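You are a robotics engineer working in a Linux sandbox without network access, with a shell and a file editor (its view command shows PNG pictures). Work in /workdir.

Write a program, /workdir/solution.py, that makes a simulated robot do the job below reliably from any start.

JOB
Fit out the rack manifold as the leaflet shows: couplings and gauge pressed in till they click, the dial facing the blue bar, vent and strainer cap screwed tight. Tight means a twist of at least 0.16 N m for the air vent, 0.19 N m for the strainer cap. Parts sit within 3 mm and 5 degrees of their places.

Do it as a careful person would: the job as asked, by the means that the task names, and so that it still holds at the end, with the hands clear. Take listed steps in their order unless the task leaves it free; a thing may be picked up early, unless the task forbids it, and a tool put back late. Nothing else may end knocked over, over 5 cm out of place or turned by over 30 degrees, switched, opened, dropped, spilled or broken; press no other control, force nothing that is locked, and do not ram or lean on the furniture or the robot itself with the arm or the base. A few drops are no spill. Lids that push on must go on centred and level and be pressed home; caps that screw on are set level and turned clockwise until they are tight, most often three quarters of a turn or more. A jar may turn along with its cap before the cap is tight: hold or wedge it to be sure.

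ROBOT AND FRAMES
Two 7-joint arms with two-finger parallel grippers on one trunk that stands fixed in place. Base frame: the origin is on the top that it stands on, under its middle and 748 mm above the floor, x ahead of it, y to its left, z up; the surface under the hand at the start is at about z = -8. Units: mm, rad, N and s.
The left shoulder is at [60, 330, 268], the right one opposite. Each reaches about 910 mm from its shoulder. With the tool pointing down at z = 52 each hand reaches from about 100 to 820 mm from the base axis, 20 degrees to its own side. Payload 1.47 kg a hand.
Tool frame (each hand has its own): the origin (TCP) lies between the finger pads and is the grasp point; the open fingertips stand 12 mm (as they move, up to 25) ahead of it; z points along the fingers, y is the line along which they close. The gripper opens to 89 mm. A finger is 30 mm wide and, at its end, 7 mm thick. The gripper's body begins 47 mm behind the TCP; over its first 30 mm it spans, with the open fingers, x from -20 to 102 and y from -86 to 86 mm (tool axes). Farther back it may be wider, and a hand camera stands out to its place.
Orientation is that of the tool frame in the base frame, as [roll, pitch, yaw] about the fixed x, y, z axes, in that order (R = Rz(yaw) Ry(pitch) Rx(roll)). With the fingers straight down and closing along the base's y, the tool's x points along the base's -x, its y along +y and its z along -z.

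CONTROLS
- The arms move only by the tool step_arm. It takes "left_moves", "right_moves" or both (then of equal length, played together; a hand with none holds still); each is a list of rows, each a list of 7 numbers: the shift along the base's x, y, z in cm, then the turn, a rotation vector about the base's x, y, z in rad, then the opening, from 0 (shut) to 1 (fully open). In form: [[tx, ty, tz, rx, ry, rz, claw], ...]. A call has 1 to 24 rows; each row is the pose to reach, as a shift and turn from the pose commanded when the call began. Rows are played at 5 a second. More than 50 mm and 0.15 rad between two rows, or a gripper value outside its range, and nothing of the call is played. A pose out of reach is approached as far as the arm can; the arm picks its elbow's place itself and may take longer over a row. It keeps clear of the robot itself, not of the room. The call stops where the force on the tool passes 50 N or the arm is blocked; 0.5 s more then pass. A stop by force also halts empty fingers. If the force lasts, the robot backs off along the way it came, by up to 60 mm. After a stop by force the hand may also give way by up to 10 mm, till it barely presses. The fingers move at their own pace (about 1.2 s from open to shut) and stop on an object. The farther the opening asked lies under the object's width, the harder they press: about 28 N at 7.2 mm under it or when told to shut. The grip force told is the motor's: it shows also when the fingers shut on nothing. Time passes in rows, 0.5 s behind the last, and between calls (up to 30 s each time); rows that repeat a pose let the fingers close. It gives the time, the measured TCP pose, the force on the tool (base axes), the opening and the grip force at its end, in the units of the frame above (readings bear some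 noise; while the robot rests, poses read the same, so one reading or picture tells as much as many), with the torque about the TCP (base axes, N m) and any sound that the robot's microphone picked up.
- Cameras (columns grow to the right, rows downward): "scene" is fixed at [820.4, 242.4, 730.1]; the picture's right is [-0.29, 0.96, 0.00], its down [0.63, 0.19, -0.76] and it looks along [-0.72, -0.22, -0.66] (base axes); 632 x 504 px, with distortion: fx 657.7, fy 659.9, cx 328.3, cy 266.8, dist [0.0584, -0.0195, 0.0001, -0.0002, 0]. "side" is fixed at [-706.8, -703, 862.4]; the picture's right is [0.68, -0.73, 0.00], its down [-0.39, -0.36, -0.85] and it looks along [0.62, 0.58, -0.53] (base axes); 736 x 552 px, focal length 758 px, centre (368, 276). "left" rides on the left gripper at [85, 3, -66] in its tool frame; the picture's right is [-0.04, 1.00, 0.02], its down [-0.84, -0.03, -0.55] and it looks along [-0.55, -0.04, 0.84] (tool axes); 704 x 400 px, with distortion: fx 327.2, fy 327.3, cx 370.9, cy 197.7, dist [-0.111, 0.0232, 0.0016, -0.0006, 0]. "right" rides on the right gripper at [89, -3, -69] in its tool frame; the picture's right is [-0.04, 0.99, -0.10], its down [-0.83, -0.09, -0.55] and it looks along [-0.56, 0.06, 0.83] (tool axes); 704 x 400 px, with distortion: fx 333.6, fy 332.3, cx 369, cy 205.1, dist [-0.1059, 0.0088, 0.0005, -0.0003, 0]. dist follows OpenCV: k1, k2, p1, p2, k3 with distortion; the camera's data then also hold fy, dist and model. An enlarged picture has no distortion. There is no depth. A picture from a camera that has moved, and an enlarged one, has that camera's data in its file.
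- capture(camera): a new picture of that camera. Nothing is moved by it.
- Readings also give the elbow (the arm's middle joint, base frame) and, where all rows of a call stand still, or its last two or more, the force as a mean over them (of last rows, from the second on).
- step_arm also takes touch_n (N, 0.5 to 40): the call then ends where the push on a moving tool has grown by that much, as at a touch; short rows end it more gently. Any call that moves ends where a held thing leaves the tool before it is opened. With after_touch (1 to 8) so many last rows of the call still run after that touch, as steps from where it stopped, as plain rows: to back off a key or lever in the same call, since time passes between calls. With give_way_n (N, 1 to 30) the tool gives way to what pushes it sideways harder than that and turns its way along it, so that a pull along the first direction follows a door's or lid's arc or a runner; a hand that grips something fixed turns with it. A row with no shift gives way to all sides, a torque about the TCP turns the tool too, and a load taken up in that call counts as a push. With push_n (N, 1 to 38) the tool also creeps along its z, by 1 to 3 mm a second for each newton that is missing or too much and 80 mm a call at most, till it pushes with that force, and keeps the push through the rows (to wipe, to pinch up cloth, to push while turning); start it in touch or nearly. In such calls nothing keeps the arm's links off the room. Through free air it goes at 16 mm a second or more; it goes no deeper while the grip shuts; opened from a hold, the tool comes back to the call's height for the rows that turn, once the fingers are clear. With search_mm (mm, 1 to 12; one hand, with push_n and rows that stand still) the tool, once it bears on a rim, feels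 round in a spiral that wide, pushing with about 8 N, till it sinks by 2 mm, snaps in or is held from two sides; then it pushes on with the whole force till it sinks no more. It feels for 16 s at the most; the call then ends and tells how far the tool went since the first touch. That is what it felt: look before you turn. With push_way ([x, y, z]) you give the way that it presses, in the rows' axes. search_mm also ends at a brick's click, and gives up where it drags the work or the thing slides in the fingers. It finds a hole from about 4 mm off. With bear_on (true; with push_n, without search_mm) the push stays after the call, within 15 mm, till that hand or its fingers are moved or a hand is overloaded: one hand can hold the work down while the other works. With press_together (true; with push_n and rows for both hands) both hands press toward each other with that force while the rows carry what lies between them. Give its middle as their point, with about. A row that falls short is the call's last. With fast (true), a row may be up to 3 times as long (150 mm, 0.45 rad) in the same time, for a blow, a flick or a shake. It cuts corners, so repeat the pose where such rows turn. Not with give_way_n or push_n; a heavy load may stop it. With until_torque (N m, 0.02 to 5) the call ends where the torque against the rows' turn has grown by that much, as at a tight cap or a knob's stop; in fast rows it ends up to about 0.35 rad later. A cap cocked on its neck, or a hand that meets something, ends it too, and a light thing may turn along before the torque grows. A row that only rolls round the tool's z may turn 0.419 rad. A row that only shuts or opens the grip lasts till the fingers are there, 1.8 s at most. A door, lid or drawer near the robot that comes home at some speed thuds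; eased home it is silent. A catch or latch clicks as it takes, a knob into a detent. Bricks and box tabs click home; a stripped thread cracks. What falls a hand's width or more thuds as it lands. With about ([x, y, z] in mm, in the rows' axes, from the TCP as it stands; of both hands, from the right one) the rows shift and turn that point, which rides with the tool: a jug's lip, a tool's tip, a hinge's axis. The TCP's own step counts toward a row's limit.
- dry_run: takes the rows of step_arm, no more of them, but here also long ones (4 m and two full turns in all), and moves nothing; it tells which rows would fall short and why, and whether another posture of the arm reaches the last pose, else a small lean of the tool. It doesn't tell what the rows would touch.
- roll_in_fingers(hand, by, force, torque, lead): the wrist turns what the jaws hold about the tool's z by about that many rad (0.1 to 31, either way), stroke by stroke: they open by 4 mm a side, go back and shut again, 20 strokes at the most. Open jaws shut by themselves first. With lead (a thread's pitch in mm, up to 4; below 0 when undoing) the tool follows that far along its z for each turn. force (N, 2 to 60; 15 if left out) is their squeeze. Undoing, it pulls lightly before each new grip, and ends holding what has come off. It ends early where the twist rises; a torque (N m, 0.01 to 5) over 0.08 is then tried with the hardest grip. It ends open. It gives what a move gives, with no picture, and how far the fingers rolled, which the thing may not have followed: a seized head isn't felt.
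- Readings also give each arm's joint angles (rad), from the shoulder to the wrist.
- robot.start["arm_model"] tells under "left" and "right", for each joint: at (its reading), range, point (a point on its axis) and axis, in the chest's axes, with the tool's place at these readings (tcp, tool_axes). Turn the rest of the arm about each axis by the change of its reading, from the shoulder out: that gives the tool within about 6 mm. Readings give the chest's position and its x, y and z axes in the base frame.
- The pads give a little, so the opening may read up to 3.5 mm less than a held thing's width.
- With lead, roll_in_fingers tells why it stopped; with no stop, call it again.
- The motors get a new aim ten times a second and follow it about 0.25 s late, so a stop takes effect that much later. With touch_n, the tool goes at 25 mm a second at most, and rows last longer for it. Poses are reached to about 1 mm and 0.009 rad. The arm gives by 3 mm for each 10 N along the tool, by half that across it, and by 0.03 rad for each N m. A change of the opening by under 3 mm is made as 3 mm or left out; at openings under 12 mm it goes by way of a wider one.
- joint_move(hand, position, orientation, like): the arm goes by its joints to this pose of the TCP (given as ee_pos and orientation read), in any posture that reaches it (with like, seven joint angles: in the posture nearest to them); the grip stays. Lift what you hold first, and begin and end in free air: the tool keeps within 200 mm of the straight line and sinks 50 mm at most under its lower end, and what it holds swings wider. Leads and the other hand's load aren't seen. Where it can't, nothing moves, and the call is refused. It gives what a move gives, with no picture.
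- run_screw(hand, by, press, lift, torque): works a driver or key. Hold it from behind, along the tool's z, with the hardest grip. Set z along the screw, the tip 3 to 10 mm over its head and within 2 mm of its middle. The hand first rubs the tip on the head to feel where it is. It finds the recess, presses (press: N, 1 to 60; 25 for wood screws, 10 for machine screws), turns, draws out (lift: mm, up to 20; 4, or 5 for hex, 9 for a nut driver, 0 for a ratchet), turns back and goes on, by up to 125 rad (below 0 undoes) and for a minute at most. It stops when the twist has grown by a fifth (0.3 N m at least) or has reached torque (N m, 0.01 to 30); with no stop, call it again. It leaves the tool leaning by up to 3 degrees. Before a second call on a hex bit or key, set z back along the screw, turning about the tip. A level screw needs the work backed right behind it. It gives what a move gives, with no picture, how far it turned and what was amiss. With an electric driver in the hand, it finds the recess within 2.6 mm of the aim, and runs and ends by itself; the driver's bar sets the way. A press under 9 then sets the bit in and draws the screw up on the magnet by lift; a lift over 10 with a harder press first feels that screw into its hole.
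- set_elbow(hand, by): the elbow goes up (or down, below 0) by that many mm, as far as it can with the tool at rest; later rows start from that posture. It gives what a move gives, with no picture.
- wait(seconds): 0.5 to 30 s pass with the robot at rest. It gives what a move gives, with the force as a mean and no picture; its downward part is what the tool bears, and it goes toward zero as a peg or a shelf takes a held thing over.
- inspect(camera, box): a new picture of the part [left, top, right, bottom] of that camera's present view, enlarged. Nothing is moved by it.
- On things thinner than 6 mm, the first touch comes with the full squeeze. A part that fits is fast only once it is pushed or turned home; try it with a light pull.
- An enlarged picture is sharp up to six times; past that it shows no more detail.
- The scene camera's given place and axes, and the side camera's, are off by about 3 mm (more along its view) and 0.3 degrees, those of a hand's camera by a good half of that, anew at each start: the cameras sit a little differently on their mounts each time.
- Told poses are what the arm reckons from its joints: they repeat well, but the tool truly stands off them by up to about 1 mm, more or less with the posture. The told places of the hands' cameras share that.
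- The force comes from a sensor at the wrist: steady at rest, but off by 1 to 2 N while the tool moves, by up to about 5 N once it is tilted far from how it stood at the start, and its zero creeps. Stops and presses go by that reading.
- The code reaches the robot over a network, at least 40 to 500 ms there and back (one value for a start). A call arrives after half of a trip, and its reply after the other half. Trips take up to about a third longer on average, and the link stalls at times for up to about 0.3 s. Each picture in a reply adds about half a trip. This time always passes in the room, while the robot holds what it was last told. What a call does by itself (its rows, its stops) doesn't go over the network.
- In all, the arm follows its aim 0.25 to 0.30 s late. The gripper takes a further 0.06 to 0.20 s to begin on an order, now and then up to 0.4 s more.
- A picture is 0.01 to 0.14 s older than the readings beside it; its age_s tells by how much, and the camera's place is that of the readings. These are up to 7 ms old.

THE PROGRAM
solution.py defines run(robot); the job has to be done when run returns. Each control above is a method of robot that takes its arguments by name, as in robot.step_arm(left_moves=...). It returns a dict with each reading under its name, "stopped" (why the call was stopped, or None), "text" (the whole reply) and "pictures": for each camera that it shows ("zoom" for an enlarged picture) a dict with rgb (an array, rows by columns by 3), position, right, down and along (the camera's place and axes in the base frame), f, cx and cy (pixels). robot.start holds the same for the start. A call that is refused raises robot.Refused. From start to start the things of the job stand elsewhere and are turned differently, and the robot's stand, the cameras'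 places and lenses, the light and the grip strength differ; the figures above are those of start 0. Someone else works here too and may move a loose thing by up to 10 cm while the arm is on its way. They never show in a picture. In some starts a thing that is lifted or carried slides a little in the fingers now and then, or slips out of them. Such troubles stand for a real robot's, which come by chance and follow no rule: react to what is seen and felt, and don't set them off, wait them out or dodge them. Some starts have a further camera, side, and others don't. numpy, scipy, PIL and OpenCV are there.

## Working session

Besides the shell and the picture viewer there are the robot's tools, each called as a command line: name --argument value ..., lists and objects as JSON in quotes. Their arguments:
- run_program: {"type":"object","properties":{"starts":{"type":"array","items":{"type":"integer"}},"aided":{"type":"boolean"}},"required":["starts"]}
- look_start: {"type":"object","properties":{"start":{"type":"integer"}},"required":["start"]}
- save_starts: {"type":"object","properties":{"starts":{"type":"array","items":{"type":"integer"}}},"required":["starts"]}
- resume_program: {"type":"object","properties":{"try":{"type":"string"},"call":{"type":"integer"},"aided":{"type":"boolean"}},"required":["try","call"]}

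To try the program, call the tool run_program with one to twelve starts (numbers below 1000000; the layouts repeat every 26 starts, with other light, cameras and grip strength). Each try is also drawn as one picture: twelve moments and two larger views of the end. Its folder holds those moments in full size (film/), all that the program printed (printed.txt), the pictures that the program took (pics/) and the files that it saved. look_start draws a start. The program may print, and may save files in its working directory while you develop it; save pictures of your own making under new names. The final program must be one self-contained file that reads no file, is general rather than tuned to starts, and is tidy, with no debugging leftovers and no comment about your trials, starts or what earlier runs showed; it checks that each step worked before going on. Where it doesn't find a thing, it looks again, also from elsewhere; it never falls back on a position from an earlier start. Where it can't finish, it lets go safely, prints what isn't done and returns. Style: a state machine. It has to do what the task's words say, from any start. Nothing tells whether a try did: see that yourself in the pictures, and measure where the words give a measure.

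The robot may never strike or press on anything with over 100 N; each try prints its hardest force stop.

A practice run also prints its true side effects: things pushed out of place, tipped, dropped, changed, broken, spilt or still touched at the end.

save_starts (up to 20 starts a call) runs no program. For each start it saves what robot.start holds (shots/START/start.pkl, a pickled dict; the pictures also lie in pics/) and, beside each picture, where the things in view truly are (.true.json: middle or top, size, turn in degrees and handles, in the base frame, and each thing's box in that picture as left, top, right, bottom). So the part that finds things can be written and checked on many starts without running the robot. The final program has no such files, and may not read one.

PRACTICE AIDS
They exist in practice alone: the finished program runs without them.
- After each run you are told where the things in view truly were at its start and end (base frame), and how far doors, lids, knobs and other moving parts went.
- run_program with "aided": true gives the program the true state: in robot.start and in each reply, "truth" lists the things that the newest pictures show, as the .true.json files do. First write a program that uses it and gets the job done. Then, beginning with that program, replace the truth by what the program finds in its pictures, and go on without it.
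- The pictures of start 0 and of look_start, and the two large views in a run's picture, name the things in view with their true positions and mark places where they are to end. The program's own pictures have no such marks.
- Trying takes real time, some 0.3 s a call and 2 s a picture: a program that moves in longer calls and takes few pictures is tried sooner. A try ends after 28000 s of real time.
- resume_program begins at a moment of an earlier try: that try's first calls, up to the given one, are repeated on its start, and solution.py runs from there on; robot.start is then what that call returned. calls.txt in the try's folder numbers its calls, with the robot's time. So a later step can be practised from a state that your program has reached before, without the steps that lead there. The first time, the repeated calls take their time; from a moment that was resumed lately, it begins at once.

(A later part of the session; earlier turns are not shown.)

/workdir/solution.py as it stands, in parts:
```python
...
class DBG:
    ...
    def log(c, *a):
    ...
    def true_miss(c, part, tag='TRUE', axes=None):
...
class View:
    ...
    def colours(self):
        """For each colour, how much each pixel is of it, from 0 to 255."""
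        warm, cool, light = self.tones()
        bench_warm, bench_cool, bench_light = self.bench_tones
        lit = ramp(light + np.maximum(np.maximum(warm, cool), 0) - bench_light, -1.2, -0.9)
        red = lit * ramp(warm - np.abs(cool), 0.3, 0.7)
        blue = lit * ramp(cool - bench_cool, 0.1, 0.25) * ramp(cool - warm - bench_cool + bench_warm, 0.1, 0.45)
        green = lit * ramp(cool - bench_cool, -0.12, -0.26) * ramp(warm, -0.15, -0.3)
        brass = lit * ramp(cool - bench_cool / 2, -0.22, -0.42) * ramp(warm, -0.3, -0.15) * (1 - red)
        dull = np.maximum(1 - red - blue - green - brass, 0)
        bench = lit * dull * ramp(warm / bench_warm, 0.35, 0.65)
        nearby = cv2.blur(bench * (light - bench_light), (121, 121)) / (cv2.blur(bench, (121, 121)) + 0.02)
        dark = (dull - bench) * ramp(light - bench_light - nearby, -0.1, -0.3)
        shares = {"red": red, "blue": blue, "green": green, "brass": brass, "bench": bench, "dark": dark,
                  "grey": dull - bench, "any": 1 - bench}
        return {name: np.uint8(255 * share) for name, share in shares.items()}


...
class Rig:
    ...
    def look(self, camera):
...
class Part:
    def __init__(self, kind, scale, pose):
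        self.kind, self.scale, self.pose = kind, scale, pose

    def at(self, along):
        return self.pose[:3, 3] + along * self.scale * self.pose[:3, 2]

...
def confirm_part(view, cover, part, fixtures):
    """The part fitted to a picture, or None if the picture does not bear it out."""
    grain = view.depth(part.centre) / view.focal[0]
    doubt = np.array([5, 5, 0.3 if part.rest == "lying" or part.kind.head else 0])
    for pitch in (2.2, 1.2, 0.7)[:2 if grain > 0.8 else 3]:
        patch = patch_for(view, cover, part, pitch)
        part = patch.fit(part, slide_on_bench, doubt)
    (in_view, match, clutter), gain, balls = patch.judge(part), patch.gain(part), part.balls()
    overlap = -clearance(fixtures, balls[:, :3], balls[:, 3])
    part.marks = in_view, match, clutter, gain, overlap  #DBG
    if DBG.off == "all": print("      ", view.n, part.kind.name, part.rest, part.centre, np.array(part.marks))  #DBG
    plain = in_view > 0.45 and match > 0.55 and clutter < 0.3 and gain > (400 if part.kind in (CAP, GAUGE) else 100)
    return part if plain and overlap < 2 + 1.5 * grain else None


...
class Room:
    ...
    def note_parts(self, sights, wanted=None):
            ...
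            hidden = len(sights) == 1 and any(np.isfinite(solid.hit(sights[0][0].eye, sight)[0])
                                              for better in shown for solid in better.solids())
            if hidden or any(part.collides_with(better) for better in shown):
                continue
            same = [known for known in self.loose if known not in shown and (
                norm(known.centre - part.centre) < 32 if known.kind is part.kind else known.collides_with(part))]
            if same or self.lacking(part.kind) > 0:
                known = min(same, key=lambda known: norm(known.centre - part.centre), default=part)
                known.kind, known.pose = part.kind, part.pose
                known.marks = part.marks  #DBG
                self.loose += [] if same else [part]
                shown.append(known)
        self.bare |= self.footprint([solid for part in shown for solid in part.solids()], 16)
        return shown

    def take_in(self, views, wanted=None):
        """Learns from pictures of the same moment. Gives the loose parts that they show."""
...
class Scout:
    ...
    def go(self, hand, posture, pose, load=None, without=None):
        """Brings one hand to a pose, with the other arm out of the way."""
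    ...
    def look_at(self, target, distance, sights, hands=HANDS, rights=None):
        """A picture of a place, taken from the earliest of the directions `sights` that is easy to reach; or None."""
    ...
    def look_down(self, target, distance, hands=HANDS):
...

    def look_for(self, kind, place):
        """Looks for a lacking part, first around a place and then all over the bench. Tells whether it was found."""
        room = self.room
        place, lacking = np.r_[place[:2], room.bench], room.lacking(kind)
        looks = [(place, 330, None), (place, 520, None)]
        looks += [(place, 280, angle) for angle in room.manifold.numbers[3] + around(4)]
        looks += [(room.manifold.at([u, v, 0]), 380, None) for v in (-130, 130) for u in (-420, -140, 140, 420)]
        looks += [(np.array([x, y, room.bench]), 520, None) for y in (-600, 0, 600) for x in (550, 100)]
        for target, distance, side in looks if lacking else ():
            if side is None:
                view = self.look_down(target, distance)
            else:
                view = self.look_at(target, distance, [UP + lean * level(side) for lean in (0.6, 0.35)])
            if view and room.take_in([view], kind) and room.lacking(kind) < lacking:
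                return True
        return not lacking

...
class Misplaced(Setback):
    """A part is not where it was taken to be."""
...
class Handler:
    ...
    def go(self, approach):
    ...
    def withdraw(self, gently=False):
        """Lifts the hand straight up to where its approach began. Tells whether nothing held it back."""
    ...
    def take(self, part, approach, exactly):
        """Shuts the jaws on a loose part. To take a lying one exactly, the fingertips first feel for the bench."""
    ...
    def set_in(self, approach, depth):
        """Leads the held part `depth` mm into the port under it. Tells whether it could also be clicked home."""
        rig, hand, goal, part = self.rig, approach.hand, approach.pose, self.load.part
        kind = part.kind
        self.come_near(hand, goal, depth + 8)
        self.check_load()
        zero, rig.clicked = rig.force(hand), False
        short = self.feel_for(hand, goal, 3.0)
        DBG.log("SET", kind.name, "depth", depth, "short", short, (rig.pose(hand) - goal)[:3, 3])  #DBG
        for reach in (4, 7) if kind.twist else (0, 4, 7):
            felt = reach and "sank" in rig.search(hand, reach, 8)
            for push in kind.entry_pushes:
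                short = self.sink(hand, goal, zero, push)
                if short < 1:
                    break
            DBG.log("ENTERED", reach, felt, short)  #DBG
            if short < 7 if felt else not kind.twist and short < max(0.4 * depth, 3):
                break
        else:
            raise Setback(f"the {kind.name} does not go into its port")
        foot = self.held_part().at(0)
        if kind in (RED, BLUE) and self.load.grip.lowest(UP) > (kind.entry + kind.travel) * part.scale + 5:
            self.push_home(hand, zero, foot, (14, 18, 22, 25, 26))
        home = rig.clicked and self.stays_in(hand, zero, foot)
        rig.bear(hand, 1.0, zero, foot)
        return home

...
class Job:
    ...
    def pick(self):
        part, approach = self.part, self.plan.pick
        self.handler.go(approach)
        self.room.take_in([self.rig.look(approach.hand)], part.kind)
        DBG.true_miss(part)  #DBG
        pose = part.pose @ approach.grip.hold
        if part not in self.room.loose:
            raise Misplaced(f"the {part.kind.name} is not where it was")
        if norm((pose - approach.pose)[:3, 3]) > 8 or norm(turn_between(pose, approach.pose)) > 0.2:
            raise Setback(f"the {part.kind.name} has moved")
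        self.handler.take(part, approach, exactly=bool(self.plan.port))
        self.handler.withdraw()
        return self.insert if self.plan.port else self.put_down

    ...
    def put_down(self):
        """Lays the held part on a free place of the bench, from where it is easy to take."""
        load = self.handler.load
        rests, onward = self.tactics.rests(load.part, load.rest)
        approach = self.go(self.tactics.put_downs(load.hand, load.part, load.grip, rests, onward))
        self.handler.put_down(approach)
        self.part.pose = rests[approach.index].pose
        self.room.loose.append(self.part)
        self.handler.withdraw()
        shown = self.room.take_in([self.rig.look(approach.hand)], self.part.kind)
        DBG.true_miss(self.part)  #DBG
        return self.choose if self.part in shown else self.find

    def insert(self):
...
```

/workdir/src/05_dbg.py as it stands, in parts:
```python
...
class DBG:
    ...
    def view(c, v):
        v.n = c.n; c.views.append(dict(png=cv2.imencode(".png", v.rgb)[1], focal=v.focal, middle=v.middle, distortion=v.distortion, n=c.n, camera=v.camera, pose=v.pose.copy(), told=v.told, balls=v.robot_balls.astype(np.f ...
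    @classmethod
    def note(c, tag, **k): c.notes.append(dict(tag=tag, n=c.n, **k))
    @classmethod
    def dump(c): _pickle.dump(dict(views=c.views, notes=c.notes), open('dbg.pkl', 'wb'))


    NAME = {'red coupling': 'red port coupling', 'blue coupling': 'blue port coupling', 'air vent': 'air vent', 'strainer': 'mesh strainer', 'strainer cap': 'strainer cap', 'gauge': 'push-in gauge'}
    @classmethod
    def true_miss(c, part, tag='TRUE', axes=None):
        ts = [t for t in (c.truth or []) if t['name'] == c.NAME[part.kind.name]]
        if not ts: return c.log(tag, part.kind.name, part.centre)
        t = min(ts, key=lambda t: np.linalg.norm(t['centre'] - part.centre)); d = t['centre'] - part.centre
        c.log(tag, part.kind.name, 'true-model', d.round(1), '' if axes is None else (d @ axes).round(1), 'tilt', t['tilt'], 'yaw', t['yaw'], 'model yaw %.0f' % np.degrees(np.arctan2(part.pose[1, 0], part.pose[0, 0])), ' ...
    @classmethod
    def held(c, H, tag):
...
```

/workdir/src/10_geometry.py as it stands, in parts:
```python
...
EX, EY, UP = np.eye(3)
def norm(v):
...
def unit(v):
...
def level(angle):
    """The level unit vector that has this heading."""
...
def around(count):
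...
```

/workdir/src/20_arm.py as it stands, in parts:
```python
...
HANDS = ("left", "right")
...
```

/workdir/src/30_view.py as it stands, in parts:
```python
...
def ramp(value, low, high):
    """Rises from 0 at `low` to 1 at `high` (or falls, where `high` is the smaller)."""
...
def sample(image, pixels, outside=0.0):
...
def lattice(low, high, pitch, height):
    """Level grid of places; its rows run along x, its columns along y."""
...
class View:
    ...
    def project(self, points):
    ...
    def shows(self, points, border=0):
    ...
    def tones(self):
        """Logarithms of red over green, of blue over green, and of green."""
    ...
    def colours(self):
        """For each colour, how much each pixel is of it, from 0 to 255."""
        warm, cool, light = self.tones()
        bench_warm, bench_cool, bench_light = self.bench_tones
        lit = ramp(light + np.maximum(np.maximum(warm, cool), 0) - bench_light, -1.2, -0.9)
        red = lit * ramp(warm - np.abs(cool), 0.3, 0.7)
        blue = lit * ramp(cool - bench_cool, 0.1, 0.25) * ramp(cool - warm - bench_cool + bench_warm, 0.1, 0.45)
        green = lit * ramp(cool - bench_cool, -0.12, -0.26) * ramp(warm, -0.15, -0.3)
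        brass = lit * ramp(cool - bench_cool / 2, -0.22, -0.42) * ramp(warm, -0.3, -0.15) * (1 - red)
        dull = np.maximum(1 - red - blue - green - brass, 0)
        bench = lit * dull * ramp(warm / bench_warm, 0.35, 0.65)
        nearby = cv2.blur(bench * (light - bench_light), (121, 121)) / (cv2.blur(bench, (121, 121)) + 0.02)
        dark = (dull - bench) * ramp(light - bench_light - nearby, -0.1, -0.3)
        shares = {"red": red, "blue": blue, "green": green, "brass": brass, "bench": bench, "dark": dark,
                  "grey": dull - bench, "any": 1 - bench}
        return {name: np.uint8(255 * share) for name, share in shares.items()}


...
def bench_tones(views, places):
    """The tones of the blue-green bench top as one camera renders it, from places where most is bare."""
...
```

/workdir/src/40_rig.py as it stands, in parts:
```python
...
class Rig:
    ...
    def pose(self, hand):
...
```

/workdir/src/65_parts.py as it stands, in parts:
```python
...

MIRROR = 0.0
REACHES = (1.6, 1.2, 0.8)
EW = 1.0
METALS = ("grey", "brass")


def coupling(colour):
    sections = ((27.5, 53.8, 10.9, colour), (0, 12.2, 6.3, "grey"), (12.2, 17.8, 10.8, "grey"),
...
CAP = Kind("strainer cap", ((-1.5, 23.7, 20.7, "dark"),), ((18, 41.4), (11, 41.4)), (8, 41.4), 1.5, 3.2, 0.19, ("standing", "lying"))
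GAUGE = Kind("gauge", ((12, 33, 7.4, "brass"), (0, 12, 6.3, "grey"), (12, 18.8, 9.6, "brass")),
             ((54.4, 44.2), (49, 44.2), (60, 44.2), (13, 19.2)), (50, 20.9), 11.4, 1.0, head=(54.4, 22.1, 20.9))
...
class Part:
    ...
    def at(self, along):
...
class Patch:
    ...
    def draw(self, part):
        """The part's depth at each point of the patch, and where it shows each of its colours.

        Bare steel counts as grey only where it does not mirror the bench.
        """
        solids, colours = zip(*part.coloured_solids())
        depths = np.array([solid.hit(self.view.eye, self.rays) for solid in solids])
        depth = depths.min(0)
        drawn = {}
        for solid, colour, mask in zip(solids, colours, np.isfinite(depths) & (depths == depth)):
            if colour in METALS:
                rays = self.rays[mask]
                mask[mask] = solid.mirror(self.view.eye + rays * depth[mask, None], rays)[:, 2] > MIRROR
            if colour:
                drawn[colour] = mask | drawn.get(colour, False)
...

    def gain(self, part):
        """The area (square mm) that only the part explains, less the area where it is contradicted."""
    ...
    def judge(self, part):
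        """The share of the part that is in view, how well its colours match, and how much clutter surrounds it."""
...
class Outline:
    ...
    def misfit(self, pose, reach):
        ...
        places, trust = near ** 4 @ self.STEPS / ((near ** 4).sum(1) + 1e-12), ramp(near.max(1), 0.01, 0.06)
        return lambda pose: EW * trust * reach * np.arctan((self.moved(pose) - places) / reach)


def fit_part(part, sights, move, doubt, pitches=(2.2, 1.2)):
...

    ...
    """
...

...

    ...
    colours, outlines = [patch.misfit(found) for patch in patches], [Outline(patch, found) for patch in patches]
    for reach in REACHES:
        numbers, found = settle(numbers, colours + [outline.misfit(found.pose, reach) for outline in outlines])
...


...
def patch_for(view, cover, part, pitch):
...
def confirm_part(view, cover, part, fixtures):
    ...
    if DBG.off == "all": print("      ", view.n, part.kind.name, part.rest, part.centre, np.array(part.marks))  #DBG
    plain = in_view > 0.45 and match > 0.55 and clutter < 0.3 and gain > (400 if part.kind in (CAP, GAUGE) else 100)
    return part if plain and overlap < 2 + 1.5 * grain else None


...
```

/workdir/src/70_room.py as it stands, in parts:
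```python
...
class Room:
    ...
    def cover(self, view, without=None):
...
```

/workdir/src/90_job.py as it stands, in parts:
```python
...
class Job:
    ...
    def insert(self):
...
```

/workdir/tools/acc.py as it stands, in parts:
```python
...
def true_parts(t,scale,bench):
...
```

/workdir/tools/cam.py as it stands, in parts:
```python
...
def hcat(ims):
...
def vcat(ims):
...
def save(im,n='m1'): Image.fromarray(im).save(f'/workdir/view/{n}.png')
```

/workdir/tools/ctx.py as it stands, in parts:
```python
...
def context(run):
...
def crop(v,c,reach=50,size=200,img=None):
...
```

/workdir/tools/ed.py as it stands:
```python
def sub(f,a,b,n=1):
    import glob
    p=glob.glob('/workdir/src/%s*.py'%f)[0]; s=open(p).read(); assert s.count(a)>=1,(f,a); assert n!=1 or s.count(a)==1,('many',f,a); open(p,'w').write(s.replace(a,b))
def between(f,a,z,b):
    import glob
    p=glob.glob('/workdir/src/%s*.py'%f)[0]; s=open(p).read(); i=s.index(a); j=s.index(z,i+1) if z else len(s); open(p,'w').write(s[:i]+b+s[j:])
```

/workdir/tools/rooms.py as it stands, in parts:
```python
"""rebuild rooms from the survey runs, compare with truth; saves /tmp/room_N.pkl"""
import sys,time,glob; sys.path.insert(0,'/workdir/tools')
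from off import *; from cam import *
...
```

```bash
cd /workdir && cat > /tmp/e.py <<'EOF'
import sys; sys.path.insert(0,'/workdir/tools')
from ed import *
sub('65','''MIRROR = 0.0
REACHES = (1.6, 1.2, 0.8)
EW = 1.0
METALS = ("grey", "brass")


''','')
sub('65','if colour in METALS:','if colour in ("grey", "brass"):')
sub('65','> MIRROR','> 0')
sub('65','Bare steel counts as grey only where it does not mirror the bench.','Bare metal shows its own colour only where it does not mirror the bench.')
sub('65','EW * trust','0.5 * trust')
sub('65','in REACHES:','in (1.6, 1.2, 0.8):')
sub('65','gain > (400 if part.kind in (CAP, GAUGE) else 100)','gain > {CAP: 400, GAUGE: 250}.get(part.kind, 100)')
EOF
python3 /tmp/e.py; export OMP_NUM_THREADS=1 OPENBLAS_NUM_THREADS=1; (python3 tools/rooms.py $(seq 130 142) > /tmp/r1.txt 2>&1 &  python3 tools/rooms.py $(seq 143 155) > /tmp/r2.txt 2>&1; wait); cat /tmp/r1.txt /tmp/r2.txt
```

```text
Still running in the background as job /tmp/bash_jobs.1000/e55f704a6a8f (pid 7695).
```

```bash
cat /tmp/bash_jobs.1000/e55f704a6a8f/stdout
```

```text
130 2.5s m0.6 b1.0 b2.1 b0.8 r2.1 r2.0 r1.9 s0.8 a3.4 p0.3 
131 2.5s m1.4 b1.8 b0.5 b0.4 r1.1 r1.1 r1.0 s2.3 a1.4 p1.7 
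132 2.9s m1.2 b0.5 b0.7 b0.5 r0.4 r0.8 r1.2 s1.2 a0.9 p2.0 
133 2.4s m1.1 b1.4 b1.2 b1.8 r1.0 r1.2 r2.0 s1.9 a2.8 p1.6 
134 3.8s m1.1 b1.0 b0.9 b0.8 r0.7 r1.1 r0.7 s0.7 a1.5 p1.4 
135 3.3s m1.2 b1.7 b1.4 b0.8 r2.4 r1.1 r1.1 s1.1 a2.2 p0.9 
136 3.6s m1.4 b0.8 b1.2 b0.7 r0.6 r1.9 r0.6 s0.5 a0.5 p1.9 
137 2.9s m0.4 b0.5 b0.7 b1.0 r1.5 r1.0 r0.5 s2.8 a1.2 p1.4 
138 3.3s m0.5 b0.6 b0.5 b1.1 r0.4 r0.3 r0.5 s1.2 a2.0 p1.1 
139 3.1s m1.1 b0.8 b1.5 b1.3 r1.2 r1.7 r0.5 s1.4 a1.1 p1.8 
140 2.6s m2.8 b1.0 b1.0 b1.0 r1.4 r1.2 r2.2 s1.5 a5.0 p2.0 
141 2.9s m0.8 b1.5 b1.1 b1.4 r0.8 r0.1 r1.1 s2.1 a1.3 p2.2 
142 2.6s m1.3 b0.9 b1.2 b1.1 r1.8 r1.0 r1.7 s1.4 a3.5 p1.2 
143 2.8s m0.9 b1.1 b1.9 b0.6 r1.0 r3.5 r2.4 s3.0 a1.0 p0.5 
144 2.6s m2.7 b2.6 b2.1 b2.2 r2.0 r2.3 r2.2 s2.5 a1.7 p2.0 
145 3.9s b0.8 b1.2 b1.2 r1.8 r0.7 r2.1 s1.2 a1.6 p1.1 MISS ('mesh strainer', [169.0, -222.0, 23.0], 0)
146 2.9s m1.6 b1.9 b1.6 b2.1 r1.9 r1.6 r3.9 s2.8 a2.4 p1.7 
147 3.7s m1.5 b1.8 b1.9 b1.7 r0.6 r1.5 r1.4 s1.0 a2.6 p1.2 
148 3.5s m1.6 b1.7 b3.2 b2.8 r2.8 r1.1 r1.6 s2.8 a1.4 p1.4 
149 3.1s m1.8 b2.2 b1.6 b1.3 r1.0 r0.9 r1.6 s1.0 a3.9 p2.0 
150 3.2s m1.2 b1.3 b1.3 b1.4 r2.1 r2.0 r2.3 s1.7 a1.2 p0.9 
151 3.5s m0.4 b0.9 b1.5 b0.9 r0.9 r1.0 r1.0 s1.7 a1.2 p0.4 
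152 2.5s m1.3 b1.9 b0.8 b0.8 r1.8 r0.8 r1.4 s1.3 a4.8 p1.6 
153 2.7s m1.0 b1.3 b1.6 b1.5 r1.2 r1.5 r1.2 s1.8 a1.3 p1.7 
154 4.2s m0.8 b0.6 b0.6 b0.7 r0.1 r0.9 r0.6 s1.1 a0.9 p0.9 
155 2.8s m2.3 b1.7 b0.8 b1.6 r1.6 r0.4 r2.5 s1.5 a2.0 p1.2 
```

```bash
cd /workdir && cat tools/acc.py | head -30; rm -f view/*; cat > /tmp/t.py <<'EOF'
import sys; sys.path.insert(0,'/workdir/tools')
from ctx import *
ims=[]
for run in ['0*_start145','0*_start133']:
    vs,no,room=context(run)
    name='mesh strainer' if '145' in run else 'red port coupling'
    k=0
    for v in vs:
        if v.camera not in HANDS: continue
        for t in v.truth:
            if t['name']!=name: continue
            p=true_parts(t,room.manifold.scale,room.bench)
            if not v.shows(p.centre,20) or k>5: continue
            k+=1
            cov=room.cover(v); P=patch_for(v,cov,p,1.0)
            d,dr=P.draw(p); c=p.kind.sections[0][3]
            tn=[np.median(sample(x,P.pixels)[dr[c]]) for x in v.tones()]
            print(run,v.n,v.camera,round(norm(v.eye-p.centre)),np.round(P.judge(p),2),round(P.gain(p)),np.round(v.bench_tones,2),np.round(tn,2))
            ims.append(vcat([crop(v,p.centre,45,150),crop(v,p.centre,45,150,v.colours[c])]))
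save(hcat(ims[:10]))
EOF
python3 /tmp/t.py; ls view
```

```text
"""fit accuracy from true poses in all views"""
import sys; sys.path.insert(0,'/workdir/tools')
from rooms import *
KN={v:[k for k in KINDS if k.name==n][0] for n,v in NAME.items()}
def true_parts(t,scale,bench):
    K=KN[t['name']]; c=np.array([*t['centre'][:2],bench]); y=np.radians(t['yaw'])
    if t['tilt']<45: return resting(K,scale,'standing',c,y-np.pi/2,0)
    return resting(K,scale,'lying',c,y+np.pi+(np.pi/2 if K.head else 0),K.length/2)
def overlay(v,cov,p,txt=''):
    P=Patch(v,cov,p.centre,52,.6); im=cv2.remap(v.rgb,P.pixels.astype(np.float32),None,1); im=(255*(im/255.)**.7).astype(np.uint8); d,dr=P.draw(p)
    im[(P.cover<np.minimum(d,1e5))&(np.indices(d.shape).sum(0)%6==0)]=(255,0,255)
    for m in dr.values(): im[m^ndimage.binary_erosion(m)]=(255,255,0)
    cv2.putText(im,txt,(2,11),0,.38,(255,255,255),1); return im
if __name__=='__main__':
    E={}; bad=[]
    for st in range(130,145):
        vs,no=views(g,'0*_start%d'%st); r=[n for n in no if n['tag']=='room'][0]; M=Manifold(*r['numbers']); T=truths(vs)
        for v in vs: v.pose=v.told@r['corr'][v.camera]; v.bench_tones=r['tones'][v.camera]
        M,corr=adjust(M,vs,{}); room=Room(Rig(Fake(st%26))); room.set_manifold(M); retone(vs,M)
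        for v in vs:
            if v.camera not in HANDS or v.eye[2]>340: continue
            cov=room.cover(v)
            for t in T:
                if t['name'] not in KN or (sys.argv[1:] and not any(a in t['name'] for a in sys.argv[1:])): continue
                p=true_parts(t,M.scale,room.bench)
                if not v.shows(p.centre,30): continue
                iv=patch_for(v,cov,p,1.2).judge(p)[0]
                if iv<.9: continue
                f=confirm_part(v,cov,p.placed(slide_on_bench(p,np.array([2,-2,.1*(p.rest=='lying')]))),room.fixtures()); el=np.degrees(np.arcsin(unit(v.eye-p.centre)[2]))
                if el<45: continue
0*_start145 10 right 643 [1.   0.42 0.  ] -91 [-0.71 -0.15  4.76] [-0.8  -0.33  4.67]
0*_start145 12 right 536 [1.   0.35 0.  ] -179 [-0.71 -0.15  4.76] [-0.77 -0.31  4.67]
0*_start145 14 right 558 [1.   0.56 0.  ] 68 [-0.71 -0.15  4.76] [-0.98 -0.36  4.65]
0*_start145 22 left 338 [1.   0.37 0.  ] -149 [-0.72 -0.14  4.9 ] [-0.77 -0.29  4.8 ]
0*_start145 24 left 338 [1.   0.35 0.  ] -176 [-0.72 -0.14  4.9 ] [-0.77 -0.28  4.74]
0*_start145 27 left 298 [1.   0.56 0.  ] 75 [-0.72 -0.14  4.9 ] [-0.92 -0.35  4.9 ]
0*_start133 4 right 870 [1.   0.36 0.  ] -141 [-0.4   0.07  4.94] [ 0.73 -0.23  3.87]
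0*_start133 5 left 461 [1.   0.83 0.  ] 678 [-0.39  0.01  4.99] [ 1.16 -0.35  3.97]
0*_start133 13 right 610 [1.   0.6  0.06] 347 [-0.4   0.07  4.94] [ 1.2  -0.52  3.83]
0*_start133 13 right 710 [1.   0.63 0.  ] 386 [-0.4   0.07  4.94] [ 1.2  -0.44  3.62]
0*_start133 15 right 529 [1.   0.55 0.01] 368 [-0.4   0.07  4.94] [ 1.17 -0.57  4.06]
0*_start133 15 right 570 [1.   0.56 0.  ] 309 [-0.4   0.07  4.94] [ 1.17 -0.57  3.96]
m1.png
```

View /workdir/view/m1.png

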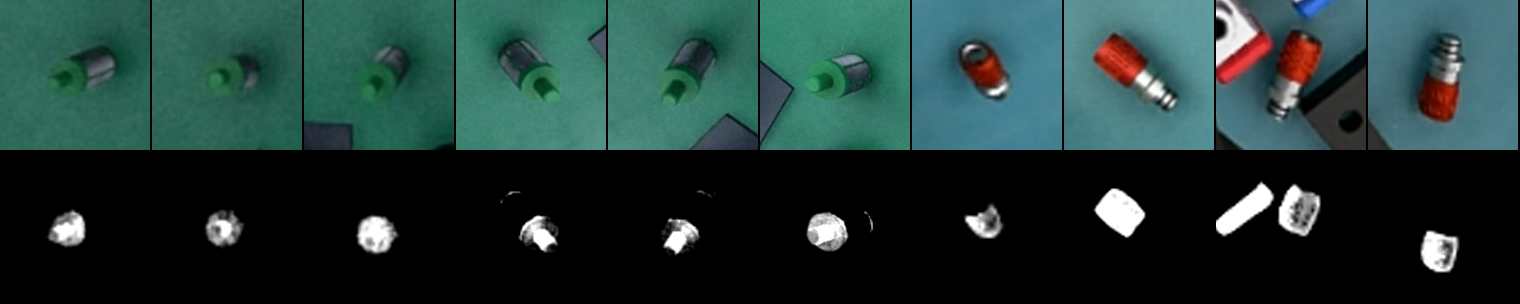

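```bash
cd /workdir && cat > /tmp/t.py <<'EOF'
import sys; sys.path.insert(0,'/workdir/tools')
from ctx import *
import glob
for run in sorted(glob.glob('/workdir/runs/02[6-9]*')+glob.glob('/workdir/runs/03*')):
    run=run.split('/')[-1]
    try: vs,no,room=context(run)
    except Exception as e: continue
    R={}
    for v in vs[:24]:
        if v.camera not in HANDS: continue
        for t in v.truth:
            if t['name'] not in ('mesh strainer','red port coupling','blue port coupling','air vent') or t['foot_top_z'][0]>room.bench+3: continue
            p=true_parts(t,room.manifold.scale,room.bench)
            if not v.shows(p.centre,20) or norm(v.eye-p.centre)>620: continue
            lo,hi,r,c=p.kind.sections[0]
            if c=='green': pts=p.at(hi)+np.array([level(a) for a in around(12)])*8
            elif p.rest=='lying': pts=np.array([p.at(a)+r*unit(UP+s*p.pose[:3,1]+unit(v.eye-p.centre)) for a in np.linspace(lo+5,hi-5,5) for s in (-.6,-.3,0,.3,.6)])
            else: continue
            R.setdefault((v.camera,c),[]).append([np.median(sample(x,v.project(pts))) for x in v.tones()[:2]]); R[v.camera,'b']=[v.bench_tones[:2]]
    for cam in HANDS[:1] if ('left','green') in R else HANDS[1:]:
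        print(run[4:].ljust(9),*['%s %5.2f %5.2f |'%(c[:2],*np.median(R.get((cam,c),[[np.nan]*2]),0)) for c in ('b','green','red','brass','blue')])
EOF
python3 /tmp/t.py
```

```text
start130  b -0.38 -0.10 | gr -0.50 -0.55 | re  1.50 -0.19 | br  0.20 -0.77 | bl -1.17  0.61 |
start136  b -0.55 -0.16 | gr -1.20 -0.65 | re  1.53 -0.00 | br  0.26 -1.58 | bl -1.11  0.66 |
start141  b -0.51 -0.03 | gr -0.32 -0.38 | re  1.42 -0.31 | br  0.16 -1.25 | bl -1.30  0.66 |
start131  b -0.33  0.14 | gr -0.34 -0.16 | re  1.75 -0.00 | br   nan   nan | bl -1.30  0.76 |
start132  b -0.29 -0.16 | gr -0.76 -0.82 | re  1.88  0.24 | br  0.26 -1.18 | bl -1.41  0.56 |
start133  b -0.39  0.01 | gr -0.49 -0.45 | re  1.20 -0.38 | br   nan   nan | bl -0.79  0.60 |
start134  b -0.34 -0.20 | gr -0.41 -0.60 | re  1.78 -0.88 | br  0.28 -1.99 | bl -1.26  0.68 |
start135  b -0.42  0.05 | gr -0.76 -0.54 | re -0.24  0.05 | br  0.28 -1.36 | bl -1.50  0.77 |
start137  b -0.59  0.05 | gr -1.07 -0.61 | re  2.15  0.06 | br  0.14 -1.23 | bl -1.44  0.77 |
start138  b -0.33  0.04 | gr -1.12 -0.69 | re  1.09  0.09 | br   nan   nan | bl -1.38  0.70 |
start139  b -0.48 -0.19 | gr -0.78 -0.69 | re  1.42 -0.84 | br  0.23 -1.10 | bl -1.00  0.66 |
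start140  b -0.60 -0.24 | gr -0.75 -0.54 | re  1.95  0.13 | br  0.15 -1.08 | bl -1.54  0.63 |
start142  b -0.46  0.26 | gr -1.09 -0.27 | re  0.72  0.27 | br  0.14 -0.82 | bl -1.25  0.68 |
start143  b -0.45  0.23 | gr -0.81 -0.45 | re  1.86 -0.21 | br  0.26 -1.01 | bl -1.20  0.87 |
start144  b -0.44  0.02 | gr -0.29 -0.25 | re  1.64  0.33 | br  0.18 -1.29 | bl -1.05  0.56 |
start145  b -0.72 -0.14 | gr -0.77 -0.32 | re  1.54 -0.47 | br  0.06 -1.14 | bl -1.24  0.79 |
start146  b -0.37 -0.04 | gr -0.78 -0.61 | re  1.34 -0.25 | br   nan   nan | bl -0.95  0.60 |
start147  b -0.45 -0.10 | gr -0.93 -0.53 | re  1.97  0.21 | br  0.24 -1.83 | bl -1.45  0.68 |
start148  b -0.57 -0.05 | gr -1.14 -0.65 | re  1.47 -0.19 | br  0.29 -1.52 | bl -1.25  0.76 |
start149  b -0.53 -0.07 | gr -0.64 -0.45 | re  1.19 -0.36 | br  0.30 -0.81 | bl -0.96  0.83 |
start150  b -0.35  0.07 | gr -0.99 -0.53 | re  1.57  0.31 | br  0.26 -1.27 | bl -1.18  0.56 |
start151  b -0.35 -0.15 | gr -0.75 -0.60 | re  1.80 -0.56 | br  0.24 -1.84 | bl -1.18  0.77 |
start152  b -0.59  0.00 | gr -0.74 -0.47 | re  1.89 -0.34 | br  0.27 -1.66 | bl -1.69  0.65 |
start153  b -0.40  0.00 | gr -0.85 -0.53 | re  1.31  0.01 | br  0.17 -1.00 | bl -1.01  0.59 |
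start154  b -0.29  0.15 | gr -1.02 -0.60 | re  1.68 -0.17 | br  0.27 -0.77 | bl -1.05  0.76 |
start155  b -0.38 -0.20 | gr -0.55 -0.65 | re  1.77 -0.06 | br  0.36 -1.08 | bl -1.29  0.62 |
start2    b -0.36  0.13 | gr -1.20 -0.50 | re  1.88 -0.35 | br   nan   nan | bl -1.33  0.81 |
start14   b -0.48 -0.06 | gr -0.63 -0.31 | re  1.54  0.04 | br  0.10 -1.12 | bl -1.12  0.58 |
start5    b -0.53 -0.01 | gr -1.00 -0.37 | re -0.37 -0.00 | br  0.19 -1.30 | bl -1.25  0.93 |
start1    b -0.43  0.03 | gr -0.51 -0.26 | re  1.77 -0.41 | br  0.20 -2.00 | bl -1.37  0.80 |
start17   b -0.39  0.08 | gr -0.74 -0.48 | re  1.96 -0.08 | br  0.17 -0.98 | bl -1.36  0.65 |
start24   b -0.40 -0.03 | gr -0.70 -0.51 | re  1.69  0.25 | br  0.19 -0.55 | bl -1.14  0.58 |
start160  b -0.33  0.06 | gr -0.82 -0.68 | re  1.75 -0.34 | br  0.24 -1.51 | bl -1.29  0.69 |
start165  b -0.43  0.03 | gr -0.69 -0.50 | re  1.82 -0.39 | br  0.27 -1.37 | bl -1.35  0.72 |
```

```bash
cd /workdir && cat > /tmp/e.py <<'EOF'
import sys; sys.path.insert(0,'/workdir/tools')
from ed import *
sub('30','ramp(warm - np.abs(cool), 0.3, 0.7)','ramp(warm - np.maximum(cool, -cool / 2), 0.3, 0.7)')
sub('30','ramp(cool - bench_cool, -0.12, -0.26) * ramp(warm, -0.15, -0.3)','ramp(cool - bench_cool, -0.08, -0.18) * ramp(warm, -0.1, -0.22)')
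EOF
python3 /tmp/e.py; rm -f view/*; cat > /tmp/t.py <<'EOF'
import sys; sys.path.insert(0,'/workdir/tools')
from ctx import *
import glob
out=[]
for run in sorted(glob.glob('/workdir/runs/02[6-9]*')+glob.glob('/workdir/runs/03*')):
    run=run.split('/')[-1]
    try: vs,no,room=context(run)
    except Exception as e: continue
    R=[]
    for v in vs[:16]:
        if v.camera not in HANDS: continue
        pl=room.manifold.at(lattice([-450,-200],[450,120],6,0)).reshape(-1,3); pl=pl[v.shows(pl)]
        if len(pl)<500: continue
        cov=room.cover(v); px=v.project(pl); free=sample(np.isinf(cov.depth)*1.,px)>.99
        R.append(((sample(v.colours['green'],px)[free]>55).mean(),v))
    w=max(R,key=lambda r:r[0]); out.append((w[0],run,w[1]))
out.sort(key=lambda o:-o[0]); print([(round(o[0],3),o[1][9:]) for o in out[:12]])
save(cv2.resize(vcat([hcat([o[2].rgb for o in out[:4]]),hcat([np.dstack([o[2].colours['green']]*3) for o in out[:4]])]),None,fx=.55,fy=.55,interpolation=cv2.INTER_AREA))
EOF
python3 /tmp/t.py
```

```text
[(np.float64(0.045), '17'), (np.float64(0.042), '134'), (np.float64(0.037), '140'), (np.float64(0.032), '155'), (np.float64(0.029), '152'), (np.float64(0.028), '160'), (np.float64(0.027), '138'), (np.float64(0.027), '139'), (np.float64(0.027), '143'), (np.float64(0.027), '2'), (np.float64(0.026), '151'), (np.float64(0.022), '142')]
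```

View /workdir/view/m1.png

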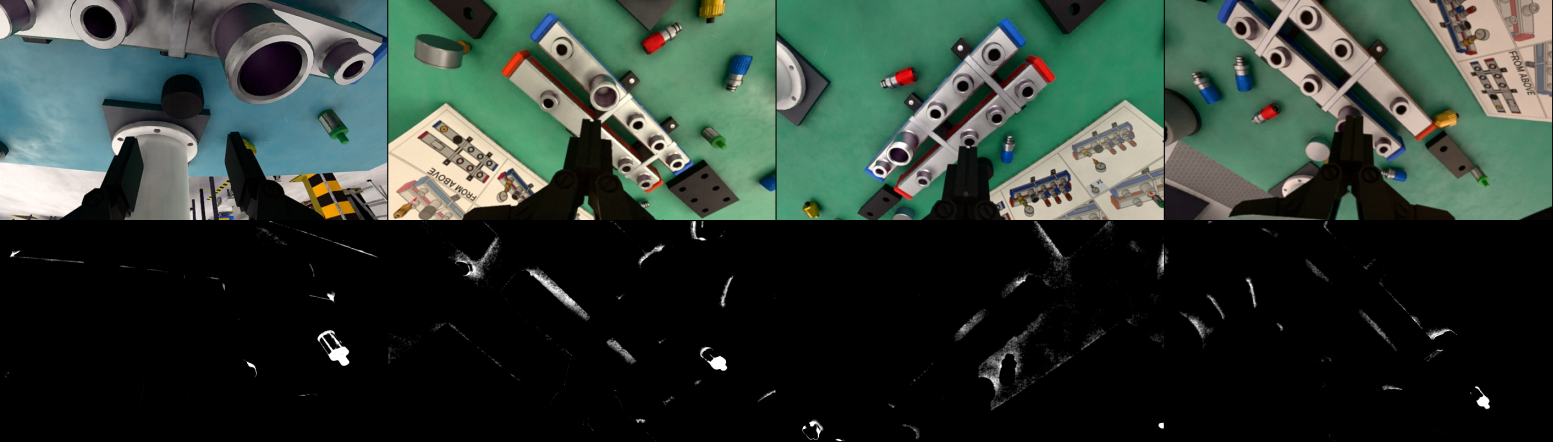

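```bash
cd /workdir && cat > /tmp/e.py <<'EOF'
import sys; sys.path.insert(0,'/workdir/tools')
from ed import *
sub('30','1 - red - blue - green - brass','1 - red - blue - green ** 3 - brass')
sub('65','''        self.kind, self.scale, self.pose = kind, scale, pose

    def at''','''        self.kind, self.scale, self.pose = kind, scale, pose
        self.doubt = np.inf  # roughly how far off it may be, by the picture that its pose comes from

    def at''')
sub('65','''    part.marks = in_view, match''','''    part.doubt = grain / max(in_view * unit(view.eye - part.centre)[2], 0.1) ** 2
    part.marks = in_view, match''')
sub('70','''                known.kind, known.pose = part.kind, part.pose
                known.marks = part.marks  #DBG
''','''                changed = known.kind is not part.kind or norm(known.at(0) - part.at(0)) > 5 + 2 * part.doubt
                if changed or part.doubt < 1.3 * known.doubt:
                    known.kind, known.pose, known.doubt = part.kind, part.pose, part.doubt
                known.marks = part.marks  #DBG
''')
sub('80','''    def look_for(self, kind, place):''','''    def look_from(self, side, target, distance):
        return self.look_at(target, distance, [UP + lean * level(side) for lean in (0.6, 0.35)])

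    def sees(self, part, view):
        """Whether a picture shows a loose part; if so, the part's pose is taken from it."""
        part.doubt = np.inf
        return bool(view) and part in self.room.take_in([view], part.kind)

    def sees_from_elsewhere(self, part):
        """Whether a look from above or from some side shows a loose part."""
        for side in (None, *(self.room.manifold.numbers[3] + around(4))):
            if part not in self.room.loose:
                break
            if self.sees(part, self.look_down(part.centre, 230) if side is None else self.look_from(side, part.centre, 250)):
                return True
        return False

    def look_for(self, kind, place):''')
sub('80','''            if side is None:
                view = self.look_down(target, distance)
            else:
                view = self.look_at(target, distance, [UP + lean * level(side) for lean in (0.6, 0.35)])
''','''            view = self.look_down(target, distance) if side is None else self.look_from(side, target, distance)
''')
between('90','''        self.room.take_in([self.rig.look(approach.hand)], part.kind)
        DBG.true_miss(part)''','''        if norm((pose - approach.pose)''','''        if not self.scout.sees(part, self.rig.look(approach.hand)):
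            DBG.log("UNSEEN"); DBG.true_miss(part)  #DBG
            self.handler.withdraw()
            if not self.scout.sees_from_elsewhere(part):
                raise Misplaced(f"the {part.kind.name} is not where it was")
        DBG.true_miss(part)  #DBG
        pose = part.pose @ approach.grip.hold
''')
sub('90','''        self.handler.take(part, approach, exactly''','''        if not self.handler.approach:
            self.handler.go(approach)
        self.handler.take(part, approach, exactly''')
sub('90','''        shown = self.room.take_in([self.rig.look(approach.hand)], self.part.kind)
        DBG.true_miss(self.part)  #DBG
        return self.choose if self.part in shown else self.find
''','''        shown = self.scout.sees(self.part, self.rig.look(approach.hand))
        DBG.true_miss(self.part)  #DBG
        return self.choose if shown else self.find
''')
sub('85','if short < 7 if felt else not kind.twist and short < max(0.4 * depth, 3):','if short < (7 if felt else 1.2 if kind.twist else max(0.4 * depth, 3)):')
EOF
python3 /tmp/e.py; python3 tools/build.py && python3 -m py_compile solution.py
```

```text
(no output)
```

run_program --starts '[182,183,184,185]' --aided true

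```text
start 182: the program ran to its end; ended at 1201 s after 626 calls; force stops 1, the hardest at 50 N; side effects: none; picture: runs/035_start182/film.png
truly, at the start (base frame, mm): mesh strainer middle [165.0, -204.0, 16.0], turned 114.0 degrees; blue port coupling middle [120.0, 71.0, 3.0], turned 153.0 degrees; blue port coupling middle [263.0, 164.0, 3.0], turned 79.0 degrees; blue port coupling middle [106.0, -14.0, 3.0], turned 46.0 degrees; red port coupling middle [319.0, 253.0, 3.0], turned 46.0 degrees; red port coupling middle [269.0, 379.0, 3.0], turned 96.0 degrees; red port coupling middle [39.0, 236.0, 3.0], turned 109.0 degrees; strainer cap middle [97.0, -213.0, 4.0], turned -113.0 degrees; air vent middle [200.0, -343.0, 5.0], turned -55.0 degrees; push-in gauge middle [62.0, -134.0, 2.0], turned -7.0 degrees; manifold leaflet middle [481.0, -8.0, 128.0], turned -95.0 degrees
truly, at the end (base frame, mm): mesh strainer middle [200.0, -157.0, 64.0], turned 118.0 degrees; blue port coupling middle [193.0, -88.0, 69.0], turned -143.0 degrees; blue port coupling middle [188.0, -37.0, 69.0], turned -168.0 degrees; blue port coupling middle [183.0, 13.0, 69.0], turned 129.0 degrees; red port coupling middle [244.0, 19.0, 69.0], turned 5.0 degrees; red port coupling middle [248.0, -31.0, 70.0], turned -40.0 degrees; red port coupling middle [254.0, -82.0, 69.0], turned 6.0 degrees; strainer cap middle [200.0, -157.0, 82.0], turned 89.0 degrees; air vent middle [206.0, -226.0, 71.0], turned 130.0 degrees; push-in gauge middle [264.0, -188.0, 81.0], turned -84.0 degrees

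start 183: the program ran to its end; ended at 4192 s after 1839 calls; force stops 2, the hardest at 50 N; side effects: none; picture: runs/035_start183/film.png
truly, at the start (base frame, mm): mesh strainer middle [248.0, -501.0, 15.0], turned -40.0 degrees; blue port coupling middle [149.0, -299.0, 2.0], turned 89.0 degrees; blue port coupling middle [397.0, -302.0, 2.0], turned -132.0 degrees; blue port coupling middle [400.0, -367.0, 2.0], turned 173.0 degrees; red port coupling middle [425.0, -152.0, 2.0], turned 101.0 degrees; red port coupling middle [314.0, -147.0, 2.0], turned -95.0 degrees; red port coupling middle [199.0, 97.0, 2.0], turned -6.0 degrees; strainer cap middle [178.0, -546.0, 3.0], turned -36.0 degrees; air vent middle [432.0, -569.0, 4.0], turned -6.0 degrees; push-in gauge middle [119.0, -449.0, 1.0], turned 126.0 degrees; manifold leaflet middle [564.0, -286.0, 114.0], turned -99.0 degrees; thread tape roll middle [630.0, 26.0, -1.0], turned 108.0 degrees
truly, at the end (base frame, mm): mesh strainer middle [264.0, -372.0, 63.0], turned 0.0 degrees; blue port coupling middle [269.0, -302.0, 68.0], turned 11.0 degrees; blue port coupling middle [276.0, -200.0, 69.0], turned 173.0 degrees; blue port coupling middle [273.0, -251.0, 68.0], turned -20.0 degrees; red port coupling middle [334.0, -256.0, 68.0], turned 159.0 degrees; red port coupling middle [330.0, -306.0, 69.0], turned -76.0 degrees; red port coupling middle [338.0, -205.0, 68.0], turned 60.0 degrees; strainer cap middle [264.0, -372.0, 81.0], turned 163.0 degrees; air vent middle [258.0, -441.0, 70.0], turned -96.0 degrees; push-in gauge middle [323.0, -414.0, 80.0], turned -94.0 degrees
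Not done: gauge (the gauge did not click home)

start 184: the program ran to its end; ended at 1103 s after 504 calls; force stops 0; side effects: none; picture: runs/035_start184/film.png
truly, at the start (base frame, mm): mesh strainer middle [214.0, -336.0, 23.0], turned -82.0 degrees; blue port coupling middle [180.0, -13.0, 10.0], turned 120.0 degrees; blue port coupling middle [379.0, -28.0, 10.0], turned 130.0 degrees; blue port coupling middle [425.0, -174.0, 10.0], turned -139.0 degrees; red port coupling middle [182.0, -232.0, 10.0], turned -58.0 degrees; red port coupling middle [435.0, -100.0, 10.0], turned -122.0 degrees; red port coupling middle [449.0, -332.0, 10.0], turned -53.0 degrees; strainer cap middle [262.0, -576.0, 11.0], turned 56.0 degrees; air vent middle [312.0, -681.0, 12.0], turned 170.0 degrees; push-in gauge middle [429.0, -657.0, 9.0], turned 78.0 degrees; manifold leaflet middle [594.0, -234.0, 134.0], turned -85.0 degrees; parts carton middle [583.0, 253.0, 41.0], turned -88.0 degrees; thread tape roll middle [694.0, 133.0, 7.0], turned -105.0 degrees
truly, at the end (base frame, mm): mesh strainer middle [302.0, -316.0, 71.0], turned -77.0 degrees; blue port coupling middle [298.0, -247.0, 76.0], turned 161.0 degrees; blue port coupling middle [291.0, -145.0, 76.0], turned -175.0 degrees; blue port coupling middle [294.0, -196.0, 76.0], turned 161.0 degrees; red port coupling middle [356.0, -191.0, 76.0], turned -178.0 degrees; red port coupling middle [359.0, -243.0, 76.0], turned -176.0 degrees; red port coupling middle [352.0, -141.0, 76.0], turned -66.0 degrees; strainer cap middle [303.0, -316.0, 89.0], turned 61.0 degrees; air vent middle [308.0, -386.0, 78.0], turned 141.0 degrees; push-in gauge middle [367.0, -349.0, 88.0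], turned -85.0 degrees

start 185: the program ran to its end; ended at 1218 s after 571 calls; force stops 0; side effects: none; picture: runs/035_start185/film.png
truly, at the start (base frame, mm): mesh strainer middle [387.0, -427.0, 18.0], turned -28.0 degrees; blue port coupling middle [430.0, -33.0, 5.0], turned -51.0 degrees; blue port coupling middle [366.0, -345.0, 5.0], turned -110.0 degrees; blue port coupling middle [106.0, -199.0, 5.0], turned 61.0 degrees; red port coupling middle [302.0, -112.0, 5.0], turned 25.0 degrees; red port coupling middle [489.0, -177.0, 5.0], turned 44.0 degrees; red port coupling middle [179.0, 59.0, 5.0], turned -142.0 degrees; strainer cap middle [156.0, -435.0, 6.0], turned 127.0 degrees; air vent middle [57.0, -547.0, 7.0], turned 68.0 degrees; push-in gauge middle [153.0, -649.0, 4.0], turned -80.0 degrees
truly, at the end (base frame, mm): mesh strainer middle [226.0, -358.0, 66.0], turned -102.0 degrees; blue port coupling middle [246.0, -187.0, 72.0], turned 173.0 degrees; blue port coupling middle [240.0, -238.0, 71.0], turned 149.0 degrees; blue port coupling middle [234.0, -289.0, 72.0], turned -17.0 degrees; red port coupling middle [296.0, -296.0, 71.0], turned -44.0 degrees; red port coupling middle [301.0, -245.0, 72.0], turned -26.0 degrees; red port coupling middle [307.0, -194.0, 72.0], turned 60.0 degrees; strainer cap middle [227.0, -358.0, 84.0], turned -176.0 degrees; air vent middle [219.0, -428.0, 73.0], turned 52.0 degrees; push-in gauge middle [284.0, -402.0, 83.0], turned -96.0 degrees
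```

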